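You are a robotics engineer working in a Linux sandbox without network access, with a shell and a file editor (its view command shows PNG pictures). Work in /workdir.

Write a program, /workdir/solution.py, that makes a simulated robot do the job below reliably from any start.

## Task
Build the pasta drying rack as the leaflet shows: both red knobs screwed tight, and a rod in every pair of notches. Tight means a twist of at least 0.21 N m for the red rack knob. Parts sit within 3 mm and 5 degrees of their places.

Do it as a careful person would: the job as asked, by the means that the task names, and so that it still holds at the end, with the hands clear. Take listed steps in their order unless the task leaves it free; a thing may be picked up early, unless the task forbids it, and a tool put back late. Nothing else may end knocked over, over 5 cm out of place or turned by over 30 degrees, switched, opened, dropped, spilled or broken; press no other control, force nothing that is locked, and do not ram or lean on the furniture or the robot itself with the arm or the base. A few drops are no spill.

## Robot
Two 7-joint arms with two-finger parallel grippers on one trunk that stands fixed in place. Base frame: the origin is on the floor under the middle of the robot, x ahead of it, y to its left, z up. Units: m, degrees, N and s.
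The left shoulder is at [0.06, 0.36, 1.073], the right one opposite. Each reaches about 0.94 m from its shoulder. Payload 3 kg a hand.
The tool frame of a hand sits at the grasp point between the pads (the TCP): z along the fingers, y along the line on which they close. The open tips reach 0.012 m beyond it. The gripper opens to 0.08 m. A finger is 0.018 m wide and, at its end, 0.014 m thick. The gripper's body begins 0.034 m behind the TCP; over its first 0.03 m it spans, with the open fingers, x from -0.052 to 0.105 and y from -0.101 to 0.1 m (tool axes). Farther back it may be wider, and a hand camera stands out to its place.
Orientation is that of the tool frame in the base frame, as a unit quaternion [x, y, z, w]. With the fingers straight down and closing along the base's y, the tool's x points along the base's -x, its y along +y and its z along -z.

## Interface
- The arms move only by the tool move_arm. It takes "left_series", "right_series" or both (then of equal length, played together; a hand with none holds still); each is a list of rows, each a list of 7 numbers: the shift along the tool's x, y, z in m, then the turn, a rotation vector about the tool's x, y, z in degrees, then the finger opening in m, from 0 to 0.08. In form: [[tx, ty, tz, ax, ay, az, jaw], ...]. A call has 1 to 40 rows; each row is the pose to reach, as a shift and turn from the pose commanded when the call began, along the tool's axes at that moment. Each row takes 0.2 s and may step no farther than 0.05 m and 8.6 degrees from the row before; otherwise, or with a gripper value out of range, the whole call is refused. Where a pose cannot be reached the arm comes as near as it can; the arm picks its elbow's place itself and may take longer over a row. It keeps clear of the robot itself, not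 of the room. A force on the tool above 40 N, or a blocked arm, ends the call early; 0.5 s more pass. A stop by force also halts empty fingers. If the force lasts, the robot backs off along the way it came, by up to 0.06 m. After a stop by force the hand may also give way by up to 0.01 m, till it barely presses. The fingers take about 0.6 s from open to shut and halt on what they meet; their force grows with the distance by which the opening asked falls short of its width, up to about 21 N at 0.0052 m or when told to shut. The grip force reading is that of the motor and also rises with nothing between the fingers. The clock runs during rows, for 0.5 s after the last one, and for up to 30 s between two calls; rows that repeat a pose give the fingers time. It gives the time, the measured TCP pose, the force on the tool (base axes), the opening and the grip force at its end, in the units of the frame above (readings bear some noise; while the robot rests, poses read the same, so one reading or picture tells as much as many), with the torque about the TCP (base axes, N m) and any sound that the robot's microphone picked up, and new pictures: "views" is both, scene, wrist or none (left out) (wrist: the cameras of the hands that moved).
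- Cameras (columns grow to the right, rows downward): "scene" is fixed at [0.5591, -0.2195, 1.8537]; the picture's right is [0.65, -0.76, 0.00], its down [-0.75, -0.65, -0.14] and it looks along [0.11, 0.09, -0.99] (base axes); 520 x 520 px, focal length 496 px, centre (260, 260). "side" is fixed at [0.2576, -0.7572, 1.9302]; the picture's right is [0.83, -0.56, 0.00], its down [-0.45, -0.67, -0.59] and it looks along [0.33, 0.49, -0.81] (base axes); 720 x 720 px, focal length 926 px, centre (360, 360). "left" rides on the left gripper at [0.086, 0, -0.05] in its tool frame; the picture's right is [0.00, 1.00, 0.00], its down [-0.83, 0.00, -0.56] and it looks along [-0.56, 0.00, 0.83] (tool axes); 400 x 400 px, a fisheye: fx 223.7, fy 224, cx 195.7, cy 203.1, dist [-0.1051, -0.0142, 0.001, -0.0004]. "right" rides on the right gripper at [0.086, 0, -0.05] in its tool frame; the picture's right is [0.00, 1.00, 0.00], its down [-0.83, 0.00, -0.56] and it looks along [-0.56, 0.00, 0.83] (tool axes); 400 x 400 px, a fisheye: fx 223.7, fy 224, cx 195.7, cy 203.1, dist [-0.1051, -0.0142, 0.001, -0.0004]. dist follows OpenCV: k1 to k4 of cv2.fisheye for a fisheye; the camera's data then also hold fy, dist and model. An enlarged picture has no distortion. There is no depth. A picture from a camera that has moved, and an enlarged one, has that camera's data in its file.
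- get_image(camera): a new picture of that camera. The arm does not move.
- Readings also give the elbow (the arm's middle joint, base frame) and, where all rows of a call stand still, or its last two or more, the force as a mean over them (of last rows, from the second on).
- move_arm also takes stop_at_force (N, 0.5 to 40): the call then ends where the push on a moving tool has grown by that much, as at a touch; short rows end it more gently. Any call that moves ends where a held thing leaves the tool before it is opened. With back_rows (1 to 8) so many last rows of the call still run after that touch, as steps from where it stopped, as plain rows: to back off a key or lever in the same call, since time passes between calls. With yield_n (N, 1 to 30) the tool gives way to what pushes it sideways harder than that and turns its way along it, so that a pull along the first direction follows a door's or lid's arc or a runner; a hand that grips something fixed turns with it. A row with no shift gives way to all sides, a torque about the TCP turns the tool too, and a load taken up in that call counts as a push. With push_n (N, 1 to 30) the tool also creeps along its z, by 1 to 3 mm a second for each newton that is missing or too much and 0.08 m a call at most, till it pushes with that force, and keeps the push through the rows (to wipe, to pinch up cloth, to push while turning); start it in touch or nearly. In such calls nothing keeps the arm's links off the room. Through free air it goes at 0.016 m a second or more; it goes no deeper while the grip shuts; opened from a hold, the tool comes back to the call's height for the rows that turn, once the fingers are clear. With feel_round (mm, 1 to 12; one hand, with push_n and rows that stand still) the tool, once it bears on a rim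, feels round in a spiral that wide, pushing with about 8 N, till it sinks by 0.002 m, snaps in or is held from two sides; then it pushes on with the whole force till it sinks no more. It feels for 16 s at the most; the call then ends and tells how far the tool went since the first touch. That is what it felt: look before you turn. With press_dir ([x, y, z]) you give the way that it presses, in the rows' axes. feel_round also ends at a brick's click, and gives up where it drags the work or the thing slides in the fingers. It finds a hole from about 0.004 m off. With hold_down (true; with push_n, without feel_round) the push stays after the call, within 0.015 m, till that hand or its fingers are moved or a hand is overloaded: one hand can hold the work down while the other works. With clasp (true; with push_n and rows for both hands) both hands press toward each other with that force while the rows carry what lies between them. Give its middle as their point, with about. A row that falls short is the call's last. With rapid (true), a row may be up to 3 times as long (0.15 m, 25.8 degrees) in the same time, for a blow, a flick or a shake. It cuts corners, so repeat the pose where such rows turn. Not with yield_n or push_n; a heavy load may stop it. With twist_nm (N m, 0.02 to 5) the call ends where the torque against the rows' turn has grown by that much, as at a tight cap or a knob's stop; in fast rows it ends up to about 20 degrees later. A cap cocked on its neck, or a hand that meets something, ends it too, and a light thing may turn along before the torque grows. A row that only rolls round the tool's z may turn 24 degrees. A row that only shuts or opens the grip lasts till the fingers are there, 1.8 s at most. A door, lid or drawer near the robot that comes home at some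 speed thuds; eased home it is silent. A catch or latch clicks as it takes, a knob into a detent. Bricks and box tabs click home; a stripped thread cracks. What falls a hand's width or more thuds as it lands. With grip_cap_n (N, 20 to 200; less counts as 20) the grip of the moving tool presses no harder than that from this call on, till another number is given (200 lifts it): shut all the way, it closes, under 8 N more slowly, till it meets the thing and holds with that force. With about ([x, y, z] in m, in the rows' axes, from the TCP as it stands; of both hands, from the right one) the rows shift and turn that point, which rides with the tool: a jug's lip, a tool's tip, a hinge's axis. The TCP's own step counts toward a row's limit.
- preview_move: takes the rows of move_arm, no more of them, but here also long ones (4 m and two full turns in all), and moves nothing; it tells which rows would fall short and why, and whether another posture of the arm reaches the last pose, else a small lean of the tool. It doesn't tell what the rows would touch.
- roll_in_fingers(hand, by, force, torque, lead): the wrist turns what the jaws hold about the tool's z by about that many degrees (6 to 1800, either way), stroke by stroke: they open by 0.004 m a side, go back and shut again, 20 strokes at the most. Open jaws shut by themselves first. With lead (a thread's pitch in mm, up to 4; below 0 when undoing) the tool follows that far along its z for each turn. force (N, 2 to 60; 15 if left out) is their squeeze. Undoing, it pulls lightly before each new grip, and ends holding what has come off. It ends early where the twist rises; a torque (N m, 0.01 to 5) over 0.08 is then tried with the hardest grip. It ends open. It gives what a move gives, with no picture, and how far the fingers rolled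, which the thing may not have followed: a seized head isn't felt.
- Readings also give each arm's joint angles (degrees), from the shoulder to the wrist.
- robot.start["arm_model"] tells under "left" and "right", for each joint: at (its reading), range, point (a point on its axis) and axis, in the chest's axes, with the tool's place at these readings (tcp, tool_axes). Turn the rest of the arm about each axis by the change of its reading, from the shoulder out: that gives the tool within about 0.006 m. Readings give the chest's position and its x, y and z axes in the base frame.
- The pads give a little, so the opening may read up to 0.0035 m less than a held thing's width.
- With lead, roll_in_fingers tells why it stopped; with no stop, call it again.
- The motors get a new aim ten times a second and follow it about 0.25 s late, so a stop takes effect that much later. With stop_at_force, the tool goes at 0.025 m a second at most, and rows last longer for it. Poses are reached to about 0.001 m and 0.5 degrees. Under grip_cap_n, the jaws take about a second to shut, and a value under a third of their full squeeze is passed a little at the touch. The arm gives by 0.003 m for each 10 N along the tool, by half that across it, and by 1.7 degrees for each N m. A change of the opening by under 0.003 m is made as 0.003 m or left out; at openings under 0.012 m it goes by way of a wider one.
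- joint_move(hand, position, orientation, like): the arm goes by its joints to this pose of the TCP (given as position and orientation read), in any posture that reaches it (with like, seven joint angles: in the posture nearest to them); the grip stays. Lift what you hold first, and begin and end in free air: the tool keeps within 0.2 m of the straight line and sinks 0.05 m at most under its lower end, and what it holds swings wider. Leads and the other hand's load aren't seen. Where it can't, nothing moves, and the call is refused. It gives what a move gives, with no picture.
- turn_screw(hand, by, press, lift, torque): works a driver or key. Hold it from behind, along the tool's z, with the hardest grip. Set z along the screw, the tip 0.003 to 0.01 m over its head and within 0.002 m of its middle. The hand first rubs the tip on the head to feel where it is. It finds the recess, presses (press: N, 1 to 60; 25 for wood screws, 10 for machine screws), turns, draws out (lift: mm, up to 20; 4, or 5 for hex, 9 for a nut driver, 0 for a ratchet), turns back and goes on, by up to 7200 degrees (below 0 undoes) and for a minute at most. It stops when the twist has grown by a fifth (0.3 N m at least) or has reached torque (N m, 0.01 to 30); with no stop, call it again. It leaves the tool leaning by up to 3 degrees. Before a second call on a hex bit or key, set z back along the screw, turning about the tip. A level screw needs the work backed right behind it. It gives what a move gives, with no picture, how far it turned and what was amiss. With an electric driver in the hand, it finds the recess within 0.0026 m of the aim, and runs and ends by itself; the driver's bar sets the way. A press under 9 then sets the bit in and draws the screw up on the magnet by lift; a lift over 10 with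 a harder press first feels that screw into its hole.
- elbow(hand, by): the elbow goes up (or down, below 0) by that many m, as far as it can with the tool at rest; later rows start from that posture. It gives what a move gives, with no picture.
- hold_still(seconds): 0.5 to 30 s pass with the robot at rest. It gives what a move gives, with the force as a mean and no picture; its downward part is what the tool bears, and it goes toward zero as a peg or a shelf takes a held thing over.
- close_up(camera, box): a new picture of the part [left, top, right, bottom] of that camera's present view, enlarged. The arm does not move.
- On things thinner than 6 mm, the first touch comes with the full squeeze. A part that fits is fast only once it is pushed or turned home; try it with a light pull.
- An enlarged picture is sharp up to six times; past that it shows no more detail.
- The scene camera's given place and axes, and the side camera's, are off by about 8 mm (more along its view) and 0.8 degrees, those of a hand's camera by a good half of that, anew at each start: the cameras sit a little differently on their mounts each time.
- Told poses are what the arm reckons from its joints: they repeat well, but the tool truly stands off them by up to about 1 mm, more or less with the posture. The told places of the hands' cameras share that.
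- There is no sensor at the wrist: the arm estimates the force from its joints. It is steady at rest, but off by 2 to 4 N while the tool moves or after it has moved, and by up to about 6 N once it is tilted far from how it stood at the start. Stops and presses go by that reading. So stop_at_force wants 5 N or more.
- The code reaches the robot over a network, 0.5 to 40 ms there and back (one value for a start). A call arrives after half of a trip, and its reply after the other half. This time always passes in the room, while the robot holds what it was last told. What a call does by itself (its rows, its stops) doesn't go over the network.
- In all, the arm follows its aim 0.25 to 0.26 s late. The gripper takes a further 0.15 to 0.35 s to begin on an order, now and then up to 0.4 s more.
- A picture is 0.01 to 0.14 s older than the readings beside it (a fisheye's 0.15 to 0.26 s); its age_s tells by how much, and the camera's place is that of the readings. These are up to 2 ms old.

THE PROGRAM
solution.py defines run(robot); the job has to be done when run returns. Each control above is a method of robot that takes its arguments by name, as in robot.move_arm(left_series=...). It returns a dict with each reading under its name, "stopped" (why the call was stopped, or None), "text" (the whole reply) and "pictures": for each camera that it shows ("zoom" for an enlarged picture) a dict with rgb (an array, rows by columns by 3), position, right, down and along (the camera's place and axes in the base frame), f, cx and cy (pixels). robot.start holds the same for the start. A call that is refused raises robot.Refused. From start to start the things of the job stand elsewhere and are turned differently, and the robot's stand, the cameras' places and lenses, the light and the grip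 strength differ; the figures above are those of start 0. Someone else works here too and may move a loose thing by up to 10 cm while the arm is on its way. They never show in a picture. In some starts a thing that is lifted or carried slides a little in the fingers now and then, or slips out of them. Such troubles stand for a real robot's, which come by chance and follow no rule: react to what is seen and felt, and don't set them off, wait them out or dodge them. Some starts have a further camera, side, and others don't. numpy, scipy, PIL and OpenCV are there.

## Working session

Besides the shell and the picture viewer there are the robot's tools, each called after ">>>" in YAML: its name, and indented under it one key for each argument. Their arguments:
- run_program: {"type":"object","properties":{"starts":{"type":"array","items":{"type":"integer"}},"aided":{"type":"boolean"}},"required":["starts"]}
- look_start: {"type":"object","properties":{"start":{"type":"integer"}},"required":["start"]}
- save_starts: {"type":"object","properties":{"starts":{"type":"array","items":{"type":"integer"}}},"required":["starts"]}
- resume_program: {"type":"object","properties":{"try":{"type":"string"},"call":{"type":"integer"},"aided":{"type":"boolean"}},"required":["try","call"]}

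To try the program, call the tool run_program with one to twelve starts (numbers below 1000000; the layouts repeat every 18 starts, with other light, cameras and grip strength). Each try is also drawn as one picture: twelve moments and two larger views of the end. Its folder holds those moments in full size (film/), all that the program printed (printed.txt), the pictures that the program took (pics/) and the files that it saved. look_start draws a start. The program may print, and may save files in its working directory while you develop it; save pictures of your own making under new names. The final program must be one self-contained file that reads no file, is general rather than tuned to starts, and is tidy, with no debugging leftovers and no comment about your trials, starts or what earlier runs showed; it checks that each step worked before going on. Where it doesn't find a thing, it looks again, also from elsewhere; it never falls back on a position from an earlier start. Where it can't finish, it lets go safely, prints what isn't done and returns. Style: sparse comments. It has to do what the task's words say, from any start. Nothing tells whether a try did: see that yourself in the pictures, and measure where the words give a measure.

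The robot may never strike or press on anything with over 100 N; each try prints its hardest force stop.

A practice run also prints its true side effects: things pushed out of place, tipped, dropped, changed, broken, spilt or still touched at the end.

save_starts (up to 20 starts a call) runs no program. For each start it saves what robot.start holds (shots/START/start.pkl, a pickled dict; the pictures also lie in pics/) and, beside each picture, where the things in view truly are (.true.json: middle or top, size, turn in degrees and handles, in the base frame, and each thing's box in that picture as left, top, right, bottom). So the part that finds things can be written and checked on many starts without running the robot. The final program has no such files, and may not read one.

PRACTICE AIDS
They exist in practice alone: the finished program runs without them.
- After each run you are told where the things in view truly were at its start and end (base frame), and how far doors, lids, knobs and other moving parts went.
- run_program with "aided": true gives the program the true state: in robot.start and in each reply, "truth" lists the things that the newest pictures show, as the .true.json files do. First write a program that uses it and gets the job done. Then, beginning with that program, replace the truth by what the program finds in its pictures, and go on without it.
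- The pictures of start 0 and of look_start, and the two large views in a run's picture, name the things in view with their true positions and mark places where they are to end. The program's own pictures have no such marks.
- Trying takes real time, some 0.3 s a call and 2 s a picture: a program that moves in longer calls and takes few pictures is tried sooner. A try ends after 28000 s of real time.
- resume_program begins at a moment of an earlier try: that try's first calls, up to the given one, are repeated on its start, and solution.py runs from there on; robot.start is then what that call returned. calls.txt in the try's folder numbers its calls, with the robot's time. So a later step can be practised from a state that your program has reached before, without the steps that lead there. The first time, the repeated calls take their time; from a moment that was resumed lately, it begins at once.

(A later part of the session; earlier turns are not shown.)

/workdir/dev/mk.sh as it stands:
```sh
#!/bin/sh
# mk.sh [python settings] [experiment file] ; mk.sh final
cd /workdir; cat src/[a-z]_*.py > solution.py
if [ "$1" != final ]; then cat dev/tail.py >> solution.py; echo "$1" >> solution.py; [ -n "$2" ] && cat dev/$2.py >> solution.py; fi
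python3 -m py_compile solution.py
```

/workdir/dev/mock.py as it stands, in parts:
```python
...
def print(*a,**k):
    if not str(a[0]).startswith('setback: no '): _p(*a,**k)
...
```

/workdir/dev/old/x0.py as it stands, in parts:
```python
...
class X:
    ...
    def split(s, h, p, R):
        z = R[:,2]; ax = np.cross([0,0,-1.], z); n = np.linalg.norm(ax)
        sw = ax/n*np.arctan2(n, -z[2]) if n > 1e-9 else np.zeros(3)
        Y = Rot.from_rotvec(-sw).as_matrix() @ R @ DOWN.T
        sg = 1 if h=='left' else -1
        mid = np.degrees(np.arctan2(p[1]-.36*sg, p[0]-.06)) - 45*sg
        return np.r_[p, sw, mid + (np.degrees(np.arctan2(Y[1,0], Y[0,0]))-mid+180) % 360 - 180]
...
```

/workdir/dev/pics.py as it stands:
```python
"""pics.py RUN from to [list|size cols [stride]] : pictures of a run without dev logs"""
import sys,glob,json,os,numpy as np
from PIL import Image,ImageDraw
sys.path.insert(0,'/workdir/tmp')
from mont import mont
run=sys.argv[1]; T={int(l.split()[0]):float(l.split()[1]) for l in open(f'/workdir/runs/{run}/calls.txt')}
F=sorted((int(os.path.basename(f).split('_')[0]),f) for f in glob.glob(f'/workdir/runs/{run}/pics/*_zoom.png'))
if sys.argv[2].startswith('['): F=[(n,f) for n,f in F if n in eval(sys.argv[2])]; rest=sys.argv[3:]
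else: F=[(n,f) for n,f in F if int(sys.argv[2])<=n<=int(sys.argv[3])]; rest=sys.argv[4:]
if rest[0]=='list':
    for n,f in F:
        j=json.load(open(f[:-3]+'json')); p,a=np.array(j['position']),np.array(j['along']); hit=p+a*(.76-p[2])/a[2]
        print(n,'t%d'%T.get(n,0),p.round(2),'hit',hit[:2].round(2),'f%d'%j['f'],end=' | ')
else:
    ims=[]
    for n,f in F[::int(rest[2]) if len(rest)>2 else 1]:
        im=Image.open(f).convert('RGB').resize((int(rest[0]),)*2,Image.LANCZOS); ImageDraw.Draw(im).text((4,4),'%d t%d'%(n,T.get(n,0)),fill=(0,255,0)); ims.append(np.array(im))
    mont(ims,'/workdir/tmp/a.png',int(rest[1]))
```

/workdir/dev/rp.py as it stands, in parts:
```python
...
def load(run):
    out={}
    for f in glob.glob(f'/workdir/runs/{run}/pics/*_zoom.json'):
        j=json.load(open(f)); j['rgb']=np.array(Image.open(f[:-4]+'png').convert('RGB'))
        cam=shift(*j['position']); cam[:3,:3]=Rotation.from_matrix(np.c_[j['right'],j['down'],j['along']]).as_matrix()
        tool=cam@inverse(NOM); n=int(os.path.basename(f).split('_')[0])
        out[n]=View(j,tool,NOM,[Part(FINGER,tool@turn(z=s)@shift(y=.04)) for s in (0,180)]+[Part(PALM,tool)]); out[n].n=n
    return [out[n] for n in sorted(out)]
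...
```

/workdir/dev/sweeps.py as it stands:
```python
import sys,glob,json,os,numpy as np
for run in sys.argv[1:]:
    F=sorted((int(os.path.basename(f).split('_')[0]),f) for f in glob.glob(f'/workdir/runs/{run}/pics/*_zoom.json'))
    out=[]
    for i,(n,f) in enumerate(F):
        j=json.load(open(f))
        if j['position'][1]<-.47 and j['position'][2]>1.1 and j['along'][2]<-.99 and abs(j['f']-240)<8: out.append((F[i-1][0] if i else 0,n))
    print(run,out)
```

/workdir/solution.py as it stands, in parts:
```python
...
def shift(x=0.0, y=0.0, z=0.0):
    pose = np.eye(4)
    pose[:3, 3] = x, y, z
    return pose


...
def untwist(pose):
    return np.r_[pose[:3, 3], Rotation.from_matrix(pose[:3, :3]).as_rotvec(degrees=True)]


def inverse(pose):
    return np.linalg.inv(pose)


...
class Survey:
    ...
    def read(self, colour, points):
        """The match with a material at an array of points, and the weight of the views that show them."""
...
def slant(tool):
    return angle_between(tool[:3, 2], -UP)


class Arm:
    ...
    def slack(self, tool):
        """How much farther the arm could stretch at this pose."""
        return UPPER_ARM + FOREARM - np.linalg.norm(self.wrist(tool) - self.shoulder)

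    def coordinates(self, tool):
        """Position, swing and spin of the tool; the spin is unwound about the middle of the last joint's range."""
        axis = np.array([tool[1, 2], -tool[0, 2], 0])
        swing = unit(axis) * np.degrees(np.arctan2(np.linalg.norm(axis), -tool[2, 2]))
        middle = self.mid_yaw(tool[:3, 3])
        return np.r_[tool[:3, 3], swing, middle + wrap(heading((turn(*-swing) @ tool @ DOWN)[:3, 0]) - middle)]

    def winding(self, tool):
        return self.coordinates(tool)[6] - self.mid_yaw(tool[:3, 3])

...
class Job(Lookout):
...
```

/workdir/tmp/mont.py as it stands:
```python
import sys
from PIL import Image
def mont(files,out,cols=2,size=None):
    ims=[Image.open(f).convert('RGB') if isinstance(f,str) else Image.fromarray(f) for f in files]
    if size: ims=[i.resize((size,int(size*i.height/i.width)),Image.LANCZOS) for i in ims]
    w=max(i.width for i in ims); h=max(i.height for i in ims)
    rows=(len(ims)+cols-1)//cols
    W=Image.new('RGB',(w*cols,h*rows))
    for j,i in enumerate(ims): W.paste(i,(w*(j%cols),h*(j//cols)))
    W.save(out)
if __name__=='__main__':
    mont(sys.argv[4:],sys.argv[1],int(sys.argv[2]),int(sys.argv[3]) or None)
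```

```bash
cd /workdir && cat src/[a-z]_*.py > solution.py && cat >> solution.py <<'EOF'


def run(robot):
    import pickle
    first = dict(robot.start); shot = pickle.load(open('/workdir/shots/0/start.pkl', 'rb'))
    robot.start = {**shot, **first, 'pictures': shot['pictures']}
    job = Job(robot); arm = job.left; arm.opening = 0
    print('ranges', shot['arm_model']['left']['range'])
    def show(tag):
        r = job.readings
        print(tag, np.round(arm.coordinates(arm.tool), 3), 'wind %.0f slant %.0f slack %.3f' % (arm.winding(arm.tool), slant(arm.tool), arm.slack(arm.tool)), 'q', np.round(r['left_joint angles']), [l for l in r['text'].split('\n') if 'reach' in l or 'stop' in l])
    show('start')
    back = inverse(arm.tool)
    rows = [[*map(float, untwist(back @ shift(z=z) @ arm.tool)), 0.0] for z in (0.012, 0.024, 0.035)]
    print(robot.preview_move(left_series=rows)['text'][:600])
EOF
python3 -m py_compile solution.py
```

```text
(no output)
```

>>> resume_program:
  try: "055_start119"
  call: 404
  aided: true

```text
start 119: the program ran to its end; ended at 653 s after 1 calls; force stops 0; side effects: dryer knob is still touched; picture: runs/058_start119/film.png
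truly, at the start (base frame, m): pasta rack base middle [0.783, 0.102, 0.755], turned 27.0 degrees; pasta rack upright middle [0.855, 0.37, 0.843], turned -90.0 degrees; notched rail middle [0.77, 0.5, 0.765], turned -90.0 degrees; pasta rack upright middle [0.785, 0.37, 0.843], turned -90.0 degrees; notched rail middle [0.77, 0.442, 0.765], turned -90.0 degrees; drying rod middle [0.663, -0.224, 0.76], turned 179.0 degrees; drying rod middle [0.692, -0.225, 0.76], turned -1.0 degrees; drying rod middle [0.723, -0.225, 0.76], turned 179.0 degrees; drying rod middle [0.753, -0.225, 0.76], turned 179.0 degrees; drying rod middle [0.783, -0.226, 0.76], turned 179.0 degrees; drying rod middle [0.813, -0.226, 0.76], turned 179.0 degrees; drying rod middle [0.842, -0.226, 0.76], turned -1.0 degrees; drying rod middle [0.873, -0.227, 0.76], turned 179.0 degrees; red rack knob middle [0.72, 0.37, 0.767], turned -90.0 degrees; red rack knob middle [0.637, 0.38, 0.767], turned 78.0 degrees; rod board middle [0.767, -0.225, 0.752], turned -91.0 degrees
truly, at the end (base frame, m): pasta rack base middle [0.703, 0.074, 0.755], turned 25.0 degrees; pasta rack upright middle [0.785, 0.113, 0.851], turned -155.0 degrees; notched rail middle [0.623, 0.036, 0.929], turned -156.0 degrees; pasta rack upright middle [0.622, 0.036, 0.85], turned -156.0 degrees; notched rail middle [0.785, 0.113, 0.929], turned -152.0 degrees; drying rod middle [0.663, -0.224, 0.76], turned 179.0 degrees; drying rod middle [0.692, -0.225, 0.76], turned -1.0 degrees; drying rod middle [0.723, -0.225, 0.76], turned 179.0 degrees; drying rod middle [0.753, -0.225, 0.76], turned 179.0 degrees; drying rod middle [0.783, -0.226, 0.76], turned 179.0 degrees; drying rod middle [0.813, -0.226, 0.76], turned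 179.0 degrees; drying rod middle [0.842, -0.226, 0.76], turned -1.0 degrees; drying rod middle [0.873, -0.227, 0.76], turned 179.0 degrees; red rack knob middle [0.72, 0.37, 0.767], turned -90.0 degrees; red rack knob middle [0.721, 0.248, 0.803], turned 146.0 degrees; pasta rack parts board middle [0.77, 0.43, 0.752], turned -90.0 degrees
ranges [[-164.0, 164.0], [-99.0, 99.0], [-164.0, 164.0], [6.0, 174.0], [-164.0, 164.0], [-33.0, 179.0], [-209.0, 119.0]]
start [  0.716   0.25    0.808 -20.683 -21.916   0.     -2.612] wind 52 slant 30 slack 0.205 q [  -3.   56.    4.   74. -146.  -33. -210.] ['stops so far: 1']
every row is in reach
```

```bash
cd /workdir && cp solution.py tmp/exp_short.py && cp tmp/final_v16.py solution.py
```

```text
(no output)
```

```bash
cd /workdir && sh dev/mk.sh final && awk 'length>120' solution.py; rm -rf tmp/src_v17; cp -r src tmp/src_v17; cp solution.py tmp/final_v17.py; diff tmp/final_v16.py solution.py; grep -n "open(\|pickle\|truth\|import " solution.py
```

```text
1751c1751
< FIRM, TIGHT = 0.25, 0.35
---
> BORNE, FIRM, TIGHT = 0.22, 0.25, 0.35
1898a1899,1904
>     def borne_twist(self, arm):
>         """Opens the fingers and gives the twist that goes with that, which is free of the reading's drift."""
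>         held = arm.twist
>         arm.grip(0.038)
>         return held - arm.twist
> 
1911,1913c1917,1921
<                     arm.grip(0.038)
<                     arm.move(shift(z=0.05) @ arm.tool, step=0.012)
<                     return self.check_knob(arm, place)
---
>                     if self.borne_twist(arm) > BORNE:
>                         arm.move(shift(z=0.05) @ arm.tool, step=0.012)
>                         return self.check_knob(arm, place)
>                     del twists[:-2]
>                     break
5:import contextlib
6:import copy
7:import itertools
9:import cv2
10:import numpy as np
11:from scipy.optimize import least_squares
12:from scipy.spatial import ConvexHull
13:from scipy.spatial.transform import Rotation
```

>>> run_program:
  starts: [130,131,132,133,134,135]
  aided: false

```text
start 130: the program ran to its end; ended at 1151 s after 717 calls; force stops 0; side effects: none; picture: runs/059_start130/film.png
truly, at the start (base frame, m): pasta rack base middle [0.789, 0.089, 0.755], turned -95.0 degrees; pasta rack upright middle [0.835, 0.317, 0.843], turned -88.0 degrees; notched rail middle [0.697, 0.433, 0.765], turned -91.0 degrees; pasta rack upright middle [0.765, 0.314, 0.843], turned -88.0 degrees; notched rail middle [0.748, 0.386, 0.765], turned -88.0 degrees; drying rod middle [0.668, -0.288, 0.76], turned 170.0 degrees; drying rod middle [0.697, -0.293, 0.76], turned -10.0 degrees; drying rod middle [0.728, -0.298, 0.76], turned 170.0 degrees; drying rod middle [0.757, -0.303, 0.76], turned 170.0 degrees; drying rod middle [0.787, -0.308, 0.76], turned 170.0 degrees; drying rod middle [0.816, -0.313, 0.76], turned 170.0 degrees; drying rod middle [0.845, -0.318, 0.76], turned -10.0 degrees; drying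 rod middle [0.876, -0.323, 0.76], turned 170.0 degrees; red rack knob middle [0.682, 0.276, 0.767], turned 27.0 degrees; red rack knob middle [0.625, 0.292, 0.767], turned 98.0 degrees; pasta rack parts board middle [0.748, 0.374, 0.752], turned -88.0 degrees
truly, at the end (base frame, m): pasta rack base middle [0.684, 0.088, 0.755], turned -77.0 degrees; pasta rack upright middle [0.706, 0.0, 0.85], turned -76.0 degrees; notched rail middle [0.706, 0.0, 0.929], turned -77.0 degrees; pasta rack upright middle [0.664, 0.175, 0.85], turned -166.0 degrees; notched rail middle [0.664, 0.175, 0.929], turned -78.0 degrees; drying rod middle [0.789, 0.113, 0.934], turned 13.0 degrees; drying rod middle [0.764, 0.107, 0.934], turned 13.0 degrees; drying rod middle [0.739, 0.101, 0.934], turned 13.0 degrees; drying rod middle [0.714, 0.095, 0.934], turned 13.0 degrees; drying rod middle [0.655, 0.082, 0.934], turned -166.0 degrees; drying rod middle [0.63, 0.076, 0.934], turned 13.0 degrees; drying rod middle [0.605, 0.069, 0.934], turned -166.0 degrees; drying rod middle [0.579, 0.065, 0.934], turned 14.0 degrees; red rack knob middle [0.664, 0.175, 0.949], turned 10.0 degrees; red rack knob middle [0.706, 0.0, 0.949], turned 72.0 degrees; orange tea towel middle [0.718, -0.577, 0.761], its own corners [[0.66, -0.475, 0.741], [0.747, -0.506, 0.741], [0.809, -0.523, 0.741], [0.709, -0.687, 0.741]], 25% lying open
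setback: the base is not where it was expected
setback: stopped in row 4 (right hand): the held thing left the tool; the commanded pose is now the measured one
the rack is built

start 131: the program ran to its end; ended at 1196 s after 735 calls; force stops 0; side effects: none; picture: runs/059_start131/film.png
truly, at the start (base frame, m): pasta rack base middle [0.726, 0.048, 0.755], turned -99.0 degrees; pasta rack upright middle [0.857, 0.305, 0.843], turned -99.0 degrees; notched rail middle [0.795, 0.447, 0.765], turned -99.0 degrees; pasta rack upright middle [0.788, 0.316, 0.843], turned -99.0 degrees; notched rail middle [0.737, 0.263, 0.753], turned -101.0 degrees; drying rod middle [0.671, -0.319, 0.76], turned -166.0 degrees; drying rod middle [0.699, -0.312, 0.76], turned 14.0 degrees; drying rod middle [0.729, -0.305, 0.76], turned -166.0 degrees; drying rod middle [0.759, -0.298, 0.76], turned -166.0 degrees; drying rod middle [0.788, -0.291, 0.76], turned -166.0 degrees; drying rod middle [0.817, -0.284, 0.76], turned -166.0 degrees; drying rod middle [0.845, -0.277, 0.76], turned 14.0 degrees; drying rod middle [0.875, -0.269, 0.76], turned -166.0 degrees; red rack knob middle [0.693, 0.344, 0.767], turned -122.0 degrees; red rack knob middle [0.605, 0.363, 0.751], turned -57.0 degrees; rod board middle [0.773, -0.294, 0.752], turned -76.0 degrees
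truly, at the end (base frame, m): pasta rack base middle [0.726, 0.048, 0.755], turned -99.0 degrees; pasta rack upright middle [0.74, 0.137, 0.85], turned 171.0 degrees; notched rail middle [0.74, 0.137, 0.929], turned -101.0 degrees; pasta rack upright middle [0.712, -0.041, 0.85], turned 171.0 degrees; notched rail middle [0.713, -0.041, 0.929], turned -100.0 degrees; drying rod middle [0.832, 0.03, 0.934], turned -9.0 degrees; drying rod middle [0.807, 0.035, 0.934], turned -9.0 degrees; drying rod middle [0.781, 0.039, 0.934], turned -9.0 degrees; drying rod middle [0.756, 0.044, 0.934], turned -9.0 degrees; drying rod middle [0.697, 0.054, 0.934], turned 171.0 degrees; drying rod middle [0.671, 0.058, 0.934], turned -9.0 degrees; drying rod middle [0.645, 0.063, 0.934], turned -9.0 degrees; drying rod middle [0.62, 0.067, 0.934], turned -9.0 degrees; red rack knob middle [0.712, -0.041, 0.949], turned 96.0 degrees; red rack knob middle [0.74, 0.137, 0.949], turned 121.0 degrees; orange tea towel middle [0.718, -0.577, 0.761], its own corners [[0.66, -0.475, 0.741], [0.747, -0.506, 0.741], [0.809, -0.523, 0.741], [0.709, -0.687, 0.741]], 25% lying open
setback: a rail is not where it was
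the rack is built

start 132: the program ran to its end; ended at 993 s after 599 calls; force stops 0; side effects: none; picture: runs/059_start132/film.png
truly, at the start (base frame, m): pasta rack base middle [0.734, 0.121, 0.755], turned -137.0 degrees; pasta rack upright middle [0.854, 0.374, 0.843], turned -90.0 degrees; notched rail middle [0.768, 0.503, 0.765], turned -90.0 degrees; pasta rack upright middle [0.784, 0.373, 0.843], turned -90.0 degrees; notched rail middle [0.705, 0.453, 0.765], turned 93.0 degrees; drying rod middle [0.666, -0.241, 0.76], turned 179.0 degrees; drying rod middle [0.695, -0.241, 0.76], turned -1.0 degrees; drying rod middle [0.726, -0.242, 0.76], turned 179.0 degrees; drying rod middle [0.756, -0.242, 0.76], turned 179.0 degrees; drying rod middle [0.786, -0.243, 0.76], turned 179.0 degrees; drying rod middle [0.816, -0.243, 0.76], turned 179.0 degrees; drying rod middle [0.845, -0.244, 0.76], turned -1.0 degrees; drying rod middle [0.876, -0.244, 0.76], turned 179.0 degrees; red rack knob middle [0.677, 0.292, 0.751], turned -148.0 degrees; red rack knob middle [0.664, 0.373, 0.767], turned -90.0 degrees; pasta rack parts board middle [0.769, 0.433, 0.752], turned -90.0 degrees
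truly, at the end (base frame, m): pasta rack base middle [0.699, 0.09, 0.755], turned -132.0 degrees; pasta rack upright middle [0.759, 0.157, 0.85], turned -132.0 degrees; notched rail middle [0.639, 0.023, 0.929], turned -132.0 degrees; pasta rack upright middle [0.639, 0.023, 0.85], turned -131.0 degrees; notched rail middle [0.759, 0.157, 0.929], turned 47.0 degrees; drying rod middle [0.779, 0.017, 0.934], turned 138.0 degrees; drying rod middle [0.759, 0.035, 0.934], turned -42.0 degrees; drying rod middle [0.74, 0.052, 0.934], turned -42.0 degrees; drying rod middle [0.722, 0.071, 0.934], turned -42.0 degrees; drying rod middle [0.677, 0.111, 0.934], turned 138.0 degrees; drying rod middle [0.658, 0.128, 0.934], turned -42.0 degrees; drying rod middle [0.639, 0.146, 0.934], turned -42.0 degrees; drying rod middle [0.621, 0.164, 0.934], turned -42.0 degrees; red rack knob middle [0.639, 0.023, 0.949], turned 158.0 degrees; red rack knob middle [0.759, 0.157, 0.949], turned -116.0 degrees; orange tea towel middle [0.718, -0.527, 0.761], its own corners [[0.66, -0.425, 0.741], [0.747, -0.456, 0.741], [0.809, -0.473, 0.741], [0.709, -0.637, 0.741]], 25% lying open
the rack is built

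start 133: the program ran to its end; ended at 1244 s after 807 calls; force stops 0; side effects: none; picture: runs/059_start133/film.png
truly, at the start (base frame, m): pasta rack base middle [0.738, 0.11, 0.755], turned -164.0 degrees; pasta rack upright middle [0.855, 0.32, 0.843], turned -90.0 degrees; notched rail middle [0.85, 0.508, 0.753], turned -79.0 degrees; pasta rack upright middle [0.785, 0.32, 0.843], turned -90.0 degrees; notched rail middle [0.684, 0.401, 0.765], turned 79.0 degrees; drying rod middle [0.666, -0.27, 0.76], turned 180.0 degrees; drying rod middle [0.694, -0.27, 0.76], turned 0.0 degrees; drying rod middle [0.726, -0.27, 0.76], turned 180.0 degrees; drying rod middle [0.756, -0.27, 0.76], turned 180.0 degrees; drying rod middle [0.786, -0.27, 0.76], turned 180.0 degrees; drying rod middle [0.816, -0.27, 0.76], turned 180.0 degrees; drying rod middle [0.844, -0.27, 0.76], turned 0.0 degrees; drying rod middle [0.876, -0.27, 0.76], turned 180.0 degrees; red rack knob middle [0.667, 0.294, 0.767], turned 78.0 degrees; red rack knob middle [0.776, 0.242, 0.751], turned 157.0 degrees; rod board middle [0.77, -0.27, 0.752], turned -90.0 degrees
truly, at the end (base frame, m): pasta rack base middle [0.705, 0.079, 0.755], turned -134.0 degrees; pasta rack upright middle [0.767, 0.144, 0.85], turned -133.0 degrees; notched rail middle [0.643, 0.014, 0.929], turned -133.0 degrees; pasta rack upright middle [0.643, 0.014, 0.85], turned -133.0 degrees; notched rail middle [0.767, 0.144, 0.929], turned 46.0 degrees; drying rod middle [0.784, 0.006, 0.934], turned 137.0 degrees; drying rod middle [0.764, 0.023, 0.934], turned -43.0 degrees; drying rod middle [0.746, 0.041, 0.934], turned -43.0 degrees; drying rod middle [0.726, 0.058, 0.934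], turned -44.0 degrees; drying rod middle [0.683, 0.101, 0.934], turned 136.0 degrees; drying rod middle [0.665, 0.118, 0.934], turned 136.0 degrees; drying rod middle [0.646, 0.136, 0.934], turned -44.0 degrees; drying rod middle [0.627, 0.154, 0.934], turned -44.0 degrees; red rack knob middle [0.767, 0.144, 0.949], turned 103.0 degrees; red rack knob middle [0.643, 0.014, 0.949], turned -110.0 degrees; orange tea towel middle [0.718, -0.577, 0.761], its own corners [[0.66, -0.475, 0.741], [0.747, -0.506, 0.741], [0.809, -0.523, 0.741], [0.709, -0.687, 0.741]], 25% lying open
the rack is built

start 134: the program ran to its end; ended at 1072 s after 653 calls; force stops 0; side effects: none; picture: runs/059_start134/film.png
truly, at the start (base frame, m): pasta rack base middle [0.766, -0.006, 0.755], turned -146.0 degrees; pasta rack upright middle [0.86, 0.263, 0.843], turned -88.0 degrees; notched rail middle [0.69, 0.445, 0.749], turned 95.0 degrees; pasta rack upright middle [0.79, 0.261, 0.843], turned -88.0 degrees; notched rail middle [0.773, 0.332, 0.765], turned -88.0 degrees; drying rod middle [0.666, -0.32, 0.76], turned 180.0 degrees; drying rod middle [0.694, -0.32, 0.76], turned 0.0 degrees; drying rod middle [0.726, -0.32, 0.76], turned 180.0 degrees; drying rod middle [0.756, -0.32, 0.76], turned 180.0 degrees; drying rod middle [0.786, -0.32, 0.76], turned 180.0 degrees; drying rod middle [0.816, -0.32, 0.76], turned 180.0 degrees; drying rod middle [0.844, -0.32, 0.76], turned 0.0 degrees; drying rod middle [0.876, -0.32, 0.76], turned 180.0 degrees; red rack knob middle [0.715, 0.184, 0.753], turned 139.0 degrees; red rack knob middle [0.654, 0.235, 0.767], turned 18.0 degrees; rod board middle [0.77, -0.32, 0.752], turned -90.0 degrees
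truly, at the end (base frame, m): pasta rack base middle [0.728, 0.02, 0.755], turned -120.0 degrees; pasta rack upright middle [0.773, 0.098, 0.85], turned -120.0 degrees; notched rail middle [0.684, -0.058, 0.929], turned 60.0 degrees; pasta rack upright middle [0.684, -0.058, 0.85], turned -118.0 degrees; notched rail middle [0.773, 0.098, 0.929], turned -120.0 degrees; drying rod middle [0.823, -0.033, 0.934], turned -30.0 degrees; drying rod middle [0.8, -0.02, 0.934], turned -30.0 degrees; drying rod middle [0.778, -0.007, 0.934], turned -30.0 degrees; drying rod middle [0.755, 0.006, 0.934], turned -30.0 degrees; drying rod middle [0.702, 0.035, 0.934], turned 150.0 degrees; drying rod middle [0.68, 0.048, 0.934], turned -30.0 degrees; drying rod middle [0.657, 0.061, 0.934], turned -30.0 degrees; drying rod middle [0.636, 0.075, 0.934], turned -30.0 degrees; red rack knob middle [0.684, -0.058, 0.949], turned -159.0 degrees; red rack knob middle [0.773, 0.098, 0.949], turned 32.0 degrees; orange tea towel middle [0.718, -0.627, 0.761], its own corners [[0.66, -0.525, 0.741], [0.747, -0.556, 0.741], [0.809, -0.573, 0.741], [0.709, -0.737, 0.741]], 25% lying open
the rack is built

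start 135: the program ran to its end; ended at 1127 s after 654 calls; force stops 0; side effects: none; picture: runs/059_start135/film.png
truly, at the start (base frame, m): pasta rack base middle [0.781, -0.001, 0.755], turned 48.0 degrees; pasta rack upright middle [0.818, 0.253, 0.843], turned -95.0 degrees; notched rail middle [0.822, 0.434, 0.749], turned -98.0 degrees; pasta rack upright middle [0.748, 0.259, 0.843], turned -95.0 degrees; notched rail middle [0.638, 0.423, 0.765], turned 9.0 degrees; drying rod middle [0.665, -0.354, 0.76], turned -175.0 degrees; drying rod middle [0.694, -0.352, 0.76], turned 5.0 degrees; drying rod middle [0.725, -0.349, 0.76], turned -175.0 degrees; drying rod middle [0.755, -0.347, 0.76], turned -175.0 degrees; drying rod middle [0.785, -0.344, 0.76], turned -175.0 degrees; drying rod middle [0.814, -0.342, 0.76], turned -175.0 degrees; drying rod middle [0.843, -0.339, 0.76], turned 5.0 degrees; drying rod middle [0.874, -0.337, 0.76], turned -175.0 degrees; red rack knob middle [0.7, 0.254, 0.767], turned 32.0 degrees; red rack knob middle [0.644, 0.192, 0.751], turned 10.0 degrees; pasta rack parts board middle [0.738, 0.32, 0.752], turned -95.0 degrees
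truly, at the end (base frame, m): pasta rack base middle [0.73, 0.014, 0.755], turned 60.0 degrees; pasta rack upright middle [0.775, 0.092, 0.85], turned -31.0 degrees; notched rail middle [0.686, -0.064, 0.929], turned 61.0 degrees; pasta rack upright middle [0.686, -0.064, 0.85], turned -119.0 degrees; notched rail middle [0.775, 0.092, 0.929], turned 62.0 degrees; drying rod middle [0.825, -0.039, 0.934], turned -30.0 degrees; drying rod middle [0.802, -0.026, 0.934], turned -30.0 degrees; drying rod middle [0.78, -0.013, 0.934], turned -30.0 degrees; drying rod middle [0.757, 0.0, 0.934], turned -30.0 degrees; drying rod middle [0.705, 0.029, 0.934], turned 150.0 degrees; drying rod middle [0.682, 0.042, 0.934], turned -30.0 degrees; drying rod middle [0.659, 0.054, 0.934], turned -30.0 degrees; drying rod middle [0.636, 0.066, 0.934], turned -30.0 degrees; red rack knob middle [0.775, 0.092, 0.949], turned -51.0 degrees; red rack knob middle [0.686, -0.064, 0.949], turned 90.0 degrees; orange tea towel middle [0.718, -0.627, 0.761], its own corners [[0.66, -0.525, 0.741], [0.747, -0.556, 0.741], [0.809, -0.573, 0.741], [0.709, -0.737, 0.741]], 25% lying open
the rack is built
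```

```bash
cd /workdir && cmp solution.py tmp/final_v17.py && echo final-in-place; cat > dev/ends.py <<'EOF'
"""Errors of the true end poses: base(x,y,yaw), rails [(x,y,yaw)], rods [(x,y,yaw)]"""
import numpy as np
NOTCH=np.array([-108,-82,-56,-30,30,56,82,108.])
def check(name,base,rails,rods):
    a=np.radians(base[2]); R=np.array([[np.cos(a),np.sin(a)],[-np.sin(a),np.cos(a)]])
    loc=lambda P:(np.array(P)[:,:2]-base[:2])@R.T*1e3
    yaw=lambda P:np.abs((np.array(P)[:,2]-base[2]+45)%90-45).max()
    r=loc(rails); d=loc(rods); d=d[np.argsort(d[:,1])]
    print(name,'rails %.1f mm %.0f deg'%(np.hypot(np.abs(r[:,0])-90,r[:,1]).max(),yaw(rails)),'| rods %.1f mm %.0f deg'%(np.hypot(d[:,0],d[:,1]-NOTCH).max(),yaw(rods)))
EOF
python - <<'EOF'
exec(open('/workdir/dev/ends.py').read())
check(130,(.684,.088,-77),[(.706,0,-77),(.664,.175,-78)],[(.789,.113,13),(.764,.107,13),(.739,.101,13),(.714,.095,13),(.655,.082,-166),(.63,.076,13),(.605,.069,-166),(.579,.065,14)])
check(131,(.726,.048,-99),[(.74,.137,-101),(.713,-.041,-100)],[(.832,.03,-9),(.807,.035,-9),(.781,.039,-9),(.756,.044,-9),(.697,.054,171),(.671,.058,-9),(.645,.063,-9),(.62,.067,-9)])
check(132,(.699,.09,-132),[(.639,.023,-132),(.759,.157,47)],[(.779,.017,138),(.759,.035,-42),(.74,.052,-42),(.722,.071,-42),(.677,.111,138),(.658,.128,-42),(.639,.146,-42),(.621,.164,-42)])
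check(133,(.705,.079,-134),[(.643,.014,-133),(.767,.144,46)],[(.784,.006,137),(.764,.023,-43),(.746,.041,-43),(.726,.058,-44),(.683,.101,136),(.665,.118,136),(.646,.136,-44),(.627,.154,-44)])
check(134,(.728,.02,-120),[(.684,-.058,60),(.773,.098,-120)],[(.823,-.033,-30),(.8,-.02,-30),(.778,-.007,-30),(.755,.006,-30),(.702,.035,150),(.68,.048,-30),(.657,.061,-30),(.636,.075,-30)])
check(135,(.73,.014,60),[(.686,-.064,61),(.775,.092,62)],[(.825,-.039,-30),(.802,-.026,-30),(.78,-.013,-30),(.757,0,-30),(.705,.029,150),(.682,.042,-30),(.659,.054,-30),(.636,.066,-30)])
check(117,(.739,.018,58),[(.69,-.058,57),(.787,.094,57)],[(.829,-.041,147),(.808,-.026,-33),(.786,-.013,-32),(.764,.002,-33),(.714,.035,148),(.692,.049,-33),(.67,.064,-32),(.648,.077,-32)])
check(118,(.675,-.011,83),[(.687,.078,82),(.663,-.101,-98)],[(.782,-.027,-8),(.756,-.023,-8),(.73,-.019,-8),(.705,-.015,-8),(.645,-.007,172),(.62,-.003,-8),(.594,.001,-8),(.568,.005,-8)])
check(119,(.705,.08,24),[(.623,.043,-156),(.787,.117,-156)],[(.662,.179,114),(.672,.156,114),(.682,.131,114),(.693,.107,114),(.716,.052,114),(.727,.028,114),(.737,.005,114),(.748,-.019,114)])
check(120,(.72,.039,-115),[(.682,-.043,63),(.759,.121,-116)],[(.818,-.008,155),(.794,.003,-25),(.771,.015,-25),(.747,.026,-25),(.693,.053,155),(.67,.064,155),(.647,.076,-25),(.624,.086,-25)])
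check(122,(.699,-.035,-125),[(.647,-.109,-126),(.751,.039,56)],[(.787,-.097,145),(.766,-.082,-35),(.745,-.067,-35),(.724,-.052,-35),(.674,-.018,145),(.653,-.003,-35),(.632,.012,-35),(.611,.028,-35)])
check(124,(.684,.076,-68),[(.719,-.008,-68),(.651,.159,-68)],[(.785,.116,22),(.761,.106,22),(.737,.096,22),(.712,.087,22),(.656,.065,-158),(.633,.055,-158),(.608,.045,22),(.585,.035,22)])
EOF
python dev/sweeps.py 059_start130; python dev/sweeps.py 059_start131
```

```text
final-in-place
130 rails 1.8 mm 1 deg | rods 1.3 mm 1 deg
131 rails 1.1 mm 2 deg | rods 2.2 mm 0 deg
132 rails 0.3 mm 1 deg | rods 2.8 mm 0 deg
133 rails 0.6 mm 1 deg | rods 2.4 mm 1 deg
134 rails 1.0 mm 0 deg | rods 1.8 mm 0 deg
135 rails 1.0 mm 2 deg | rods 2.1 mm 0 deg
117 rails 1.3 mm 1 deg | rods 2.6 mm 1 deg
118 rails 1.2 mm 1 deg | rods 2.8 mm 1 deg
119 rails 0.5 mm 0 deg | rods 1.4 mm 0 deg
120 rails 1.1 mm 2 deg | rods 2.7 mm 0 deg
122 rails 0.5 mm 1 deg | rods 1.2 mm 0 deg
124 rails 1.4 mm 0 deg | rods 1.5 mm 0 deg
059_start130 [(0, 8), (134, 141), (674, 685)]
059_start131 [(0, 8), (728, 731)]
```

```bash
cd /workdir && cat > dev/ends.py <<'EOF'
"""Errors of the true end poses in the frame of the two rails: base(x,y,yaw), rails [(x,y,yaw)], rods [(x,y,yaw)]"""
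import numpy as np
NOTCH=np.array([-108,-82,-56,-30,30,56,82,108.])
def check(name,base,rails,rods):
    p=np.array(rails)[:,:2]; u=(p[1]-p[0])/np.linalg.norm(p[1]-p[0]); R=np.array([u,[-u[1],u[0]]])
    if R[1,0]<0: R=-R
    d=(np.array(rods)[:,:2]-p.mean(0))@R.T*1e3; d=d[np.argsort(d[:,1])]
    print(name,'top-base',((p.mean(0)-base[:2])@R.T*1e3).round(1),'along',d[:,0].round(1),'across',(d[:,1]-NOTCH).round(1),'worst %.1f'%np.hypot(d[:,0],d[:,1]-NOTCH).max())
EOF
cat > tmp/ends1.py <<'EOF'
exec(open('/workdir/dev/ends.py').read()); np.set_printoptions(linewidth=200,suppress=True)
check(130,(.684,.088,-77),[(.706,0,-77),(.664,.175,-78)],[(.789,.113,13),(.764,.107,13),(.739,.101,13),(.714,.095,13),(.655,.082,-166),(.63,.076,13),(.605,.069,-166),(.579,.065,14)])
check(131,(.726,.048,-99),[(.74,.137,-101),(.713,-.041,-100)],[(.832,.03,-9),(.807,.035,-9),(.781,.039,-9),(.756,.044,-9),(.697,.054,171),(.671,.058,-9),(.645,.063,-9),(.62,.067,-9)])
check(132,(.699,.09,-132),[(.639,.023,-132),(.759,.157,47)],[(.779,.017,138),(.759,.035,-42),(.74,.052,-42),(.722,.071,-42),(.677,.111,138),(.658,.128,-42),(.639,.146,-42),(.621,.164,-42)])
check(133,(.705,.079,-134),[(.643,.014,-133),(.767,.144,46)],[(.784,.006,137),(.764,.023,-43),(.746,.041,-43),(.726,.058,-44),(.683,.101,136),(.665,.118,136),(.646,.136,-44),(.627,.154,-44)])
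check(134,(.728,.02,-120),[(.684,-.058,60),(.773,.098,-120)],[(.823,-.033,-30),(.8,-.02,-30),(.778,-.007,-30),(.755,.006,-30),(.702,.035,150),(.68,.048,-30),(.657,.061,-30),(.636,.075,-30)])
check(135,(.73,.014,60),[(.686,-.064,61),(.775,.092,62)],[(.825,-.039,-30),(.802,-.026,-30),(.78,-.013,-30),(.757,0,-30),(.705,.029,150),(.682,.042,-30),(.659,.054,-30),(.636,.066,-30)])
check(117,(.739,.018,58),[(.69,-.058,57),(.787,.094,57)],[(.829,-.041,147),(.808,-.026,-33),(.786,-.013,-32),(.764,.002,-33),(.714,.035,148),(.692,.049,-33),(.67,.064,-32),(.648,.077,-32)])
check(118,(.675,-.011,83),[(.687,.078,82),(.663,-.101,-98)],[(.782,-.027,-8),(.756,-.023,-8),(.73,-.019,-8),(.705,-.015,-8),(.645,-.007,172),(.62,-.003,-8),(.594,.001,-8),(.568,.005,-8)])
check(119,(.705,.08,24),[(.623,.043,-156),(.787,.117,-156)],[(.662,.179,114),(.672,.156,114),(.682,.131,114),(.693,.107,114),(.716,.052,114),(.727,.028,114),(.737,.005,114),(.748,-.019,114)])
check(120,(.72,.039,-115),[(.682,-.043,63),(.759,.121,-116)],[(.818,-.008,155),(.794,.003,-25),(.771,.015,-25),(.747,.026,-25),(.693,.053,155),(.67,.064,155),(.647,.076,-25),(.624,.086,-25)])
check(122,(.699,-.035,-125),[(.647,-.109,-126),(.751,.039,56)],[(.787,-.097,145),(.766,-.082,-35),(.745,-.067,-35),(.724,-.052,-35),(.674,-.018,145),(.653,-.003,-35),(.632,.012,-35),(.611,.028,-35)])
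check(124,(.684,.076,-68),[(.719,-.008,-68),(.651,.159,-68)],[(.785,.116,22),(.761,.106,22),(.737,.096,22),(.712,.087,22),(.656,.065,-158),(.633,.055,-158),(.608,.045,22),(.585,.035,22)])
EOF
python tmp/ends1.py; python dev/pics.py 059_start131 690 800 list; echo; python dev/pics.py 059_start130 120 145 list
```

```text
130 top-base [0.7 0.9] along [-2.9 -0.7 -1.7 -1.7 -0.5 -0.5 -0.5 -0.5] across [-0.3 -0.1 -0.2 -0.5 -0.1 -0.3 -0.6 -0.9] worst 2.9
131 top-base [-0.1  0.5] along [-2.8 -2.6 -1.6 -1.5 -0.5  0.7  0.8  2. ] across [-0.1 -0.8 -0.4 -0.1 -0.2 -0.8 -0.5 -1. ] worst 2.8
132 top-base [-0.  0.] along [-3.1 -1.7 -1.  -1.  -1.2  1.   0.9  1. ] across [ 0.5 -0.1  0.1 -0.4 -0.2 -0.1 -0.6  0.3] worst 3.1
133 top-base [-0.  0.] along [-0.4 -0.5 -0.6 -0.7  0.7 -0.8 -0.2 -1.7] across [-0.2 -0.   0.1 -1.1 -0.3 -0.1 -0.7 -0.4] worst 1.8
134 top-base [-0.2  0.4] along [-1.9 -0.2 -0.3  0.1 -1.  -1.1 -0.7 -0.8] across [ 0.4 -0.4 -0.  -0.5 -0.   0.4 -0.1  0.3] worst 2.0
135 top-base [-0.2  0.4] along [ 1.7  0.7 -0.3 -0.4 -1.  -1.1 -0.7 -0.8] across [ 0.2  0.1 -0.   0.4 -0.   0.4 -0.1  0.3] worst 1.7
117 top-base [ 0.3 -0.4] along [-1.1 -1.9 -1.1 -1.2 -0.2  0.6 -0.3  1.1] across [-0.  -0.5  0.1  0.2  0.1  0.7  0.3  0. ] worst 2.0
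118 top-base [0.5 0.1] along [-2.1 -1.6 -1.1 -0.5 -0.5  0.1  0.6  1.1] across [-0.2  0.1  0.4 -0.3  0.2 -0.5 -0.2  0.1] worst 2.1
119 top-base [-0.  0.] along [-1.5 -1.2 -0.  -0.2  1.5  1.3  1.7  1.5] across [ 0.1 -0.8  0.1  0.5  0.   0.4 -0.5 -0.1] worst 1.7
120 top-base [-0.2  0.5] along [-1.5 -2.3 -1.2 -1.   0.5  0.3  1.3  1.1] across [ 0.7 -0.3 -0.3 -0.8 -0.5 -0.1 -0.2  0.2] worst 2.3
122 top-base [-0.  0.] along [-1.   0.1  0.3  0.5 -0.5 -0.3 -0.1  0.1] across [-0.2  0.2 -0.  -0.2  0.2  0.  -0.2 -0.4] worst 1.0
124 top-base [0.8 0.7] along [-0.2 -0.8 -0.6 -1.2 -0.5  0.6  0.4  0.2] across [ 0.1 -0.8  0.1 -0.8 -0.7 -0.1 -0.1 -0.1] worst 1.5
695 t1123 [ 0.62 -0.05  1.01] hit [0.85 0.13] f199 | 696 t1124 [ 0.62 -0.05  1.01] hit [0.85 0.13] f306 | 706 t1148 [0.73 0.05 1.21] hit [0.73 0.05] f240 | 709 t1150 [ 0.86 -0.39  0.88] hit [ 0.85 -0.31] f224 | 720 t1164 [ 0.6  -0.05  1.01] hit [0.82 0.13] f199 | 721 t1165 [ 0.6  -0.05  1.01] hit [0.82 0.13] f265 | 728 t1181 [0.73 0.05 1.28] hit [0.73 0.05] f240 | 731 t1188 [ 0.73 -0.55  1.13] hit [ 0.73 -0.55] f240 | 734 t1194 [ 0.73 -0.35  1.13] hit [ 0.73 -0.34] f240 | 737 t0 [ 0.73 -0.15  1.13] hit [ 0.73 -0.14] f240 | 741 t0 [0.73 0.03 1.14] hit [0.73 0.03] f240 | 744 t0 [0.72 0.22 1.14] hit [0.72 0.22] f240 | 747 t0 [0.74 0.42 1.14] hit [0.74 0.42] f240 | 750 t0 [0.73 0.62 1.14] hit [0.72 0.62] f240 | 753 t0 [0.73 0.05 1.28] hit [0.73 0.05] f240 | 756 t0 [ 0.55 -0.06  1.16] hit [0.78 0.08] f344 | 761 t0 [0.73 0.05 1.28] hit [0.73 0.06] f240 | 764 t0 [ 0.87 -0.39  0.88] hit [ 0.88 -0.3 ] f222 | 772 t0 [ 0.57 -0.04  1.01] hit [0.79 0.14] f201 | 773 t0 [ 0.57 -0.04  1.01] hit [0.79 0.14] f290 | 783 t0 [0.73 0.05 1.2 ] hit [0.73 0.05] f240 | 787 t0 [0.73 0.05 1.21] hit [0.73 0.05] f240 | 790 t0 [ 0.55 -0.06  1.16] hit [0.78 0.08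] f343 | 
134 t214 [0.68 0.08 1.12] hit [0.68 0.08] f404 | 141 t225 [ 0.73 -0.56  1.14] hit [ 0.73 -0.56] f240 | 144 t234 [ 0.74 -0.36  1.14] hit [ 0.74 -0.36] f240 | 
```

```bash
cd /workdir && sed -n 1,22p dev/rp.py; grep -n "RAIL_Z\b.*=\|ROD_Z.*=\|^ROD\|^RAIL\|^UPRIGHT\|HOLE_X.*=" -A2 src/a_geo.py | cut -c1-170 | head -50; grep -n "^== square" -A14 runs/054_start125/log.txt | grep "fit\|==\|square" | cut -c1-210 | head -24
```

```text
# offline review from a run without dev logs: python dev/rp.py RUN "[first sweep calls]" "(x,y,yaw of base)"
exec(open('/workdir/dev/lib.py').read())
from PIL import Image
a=np.radians(34); NOM=shift(.086,0,-.05); NOM[:3,:3]=np.c_[(0,1,0),(-np.cos(a),0,-np.sin(a)),(-np.sin(a),0,np.cos(a))]
def load(run):
    out={}
    for f in glob.glob(f'/workdir/runs/{run}/pics/*_zoom.json'):
        j=json.load(open(f)); j['rgb']=np.array(Image.open(f[:-4]+'png').convert('RGB'))
        cam=shift(*j['position']); cam[:3,:3]=Rotation.from_matrix(np.c_[j['right'],j['down'],j['along']]).as_matrix()
        tool=cam@inverse(NOM); n=int(os.path.basename(f).split('_')[0])
        out[n]=View(j,tool,NOM,[Part(FINGER,tool@turn(z=s)@shift(y=.04)) for s in (0,180)]+[Part(PALM,tool)]); out[n].n=n
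    return [out[n] for n in sorted(out)]
class Off(Job):
    def sweep(self): return [(None,v) for v in self.V[:7]]
    def rack_view(self,arm):
        v=self.V[7]; self.base,b=fit(self.base,[v],(0.003,0.003,0,0,0,1.5),screens=self.rack); return v
    def view_of(self,*a,**k): return self.V[8]
    def examine(self,part):
        ok=any(np.linalg.norm(part.middle[:2]-t)<.03 for t in TRUE) and part.middle[2]<.8
        print('   examine',part.shape.name,part.middle.round(3),ok)
        if not ok: self.forget(part)
def setup(run):
190:HOLE_X = 0.09
191-FOOT_Z, RAIL_SEAT_Z, TENON_Z, KNOB_SEAT_Z, STUD_Z = -0.019, 0.15, 0.1665, 0.168, 0.18
192:RAIL_Z, ROD_Z, RIB_Y = 0.018, 0.0145, 0.0975
193-NOTCH_X = sorted(side * (0.03 + 0.026 * i) for side in (-1, 1) for i in range(4))
194-GROOVE_X, GROOVE_Z = 0.03 * np.arange(-3.5, 4), 0.016
--
232:RAIL = make_rail()
233:UPRIGHT = Shape("upright", "slim wood",
234-                rounded=[block((-0.0109, -0.0109, 0.001), (0.0109, 0.0109, RAIL_SEAT_Z - 0.001), 0.001),
235-                         lathe((0.003, TENON_Z - 0.002), (0.003, STUD_Z - 0.0015), (0.002, STUD_Z - 0.0005))],
--
242:ROD = Shape("rod", "slim wood", turned=True, rounded=[lathe((0.005, -0.108), (0.005, 0.108))], ends=[
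243-    lathe(*[(r, side * z) for r, z in [(0.0062, 0.1055), (0.0075, 0.107), (0.0075, 0.1125), (0.0065, 0.1155),
244-                                       (0.004, 0.1165)]]) for side in (-1, 1)])
--
343:PLACES += [Place(ROD, shift(0, y, RAIL_SEAT_Z + ROD_Z) @ turn(y=90)) for y in NOTCH_X]
344-
345-
541:== square call 337 real 917 ['place2']
542-338 t616 move L 6 travel<rack_view<square  [0.6609 0.0593 1.1146] yaw-149.8 sl34 F [0.3, 0.1, -1.1] T [0.15, 0.03, -0.04] gap 0.08 0.1 q 60 14 -30 103 -29 51 -102
543-339 t617 hold L 0 rest<rack_view<square  [0.6607 0.0593 1.1146] yaw-149.8 sl34 F [-0.4, -0.4, 0.4] T [0.18, 0.08, -0.02] gap 0.08 0.0 q 60 14 -30 102 -29 51 -102
544-340 LOOK 46 rack_view<square f240
547-== advance call 340 real 920 []
548:== square call 340 real 920 ['place3']
549-341 t618 move L 1 travel<rack_view<square  [0.6614 0.0625 1.1136] yaw-150.0 sl34 F [0.2, 2.3, -0.3] T [-0.03, -0.08, -0.16] gap 0.08 0.1 q 60 14 -30 102 -29 51 -102
550-342 t619 hold L 0 rest<rack_view<square  [0.6612 0.062  1.1141] yaw-150.0 sl34 F [0.9, 1.4, -0.9] T [0.08, -0.04, -0.05] gap 0.08 0.2 q 60 14 -30 102 -29 51 -102
551-343 LOOK 47 rack_view<square f240
554-== advance call 343 real 921 []
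555-== mount call 343 real 921 ['place13']
```

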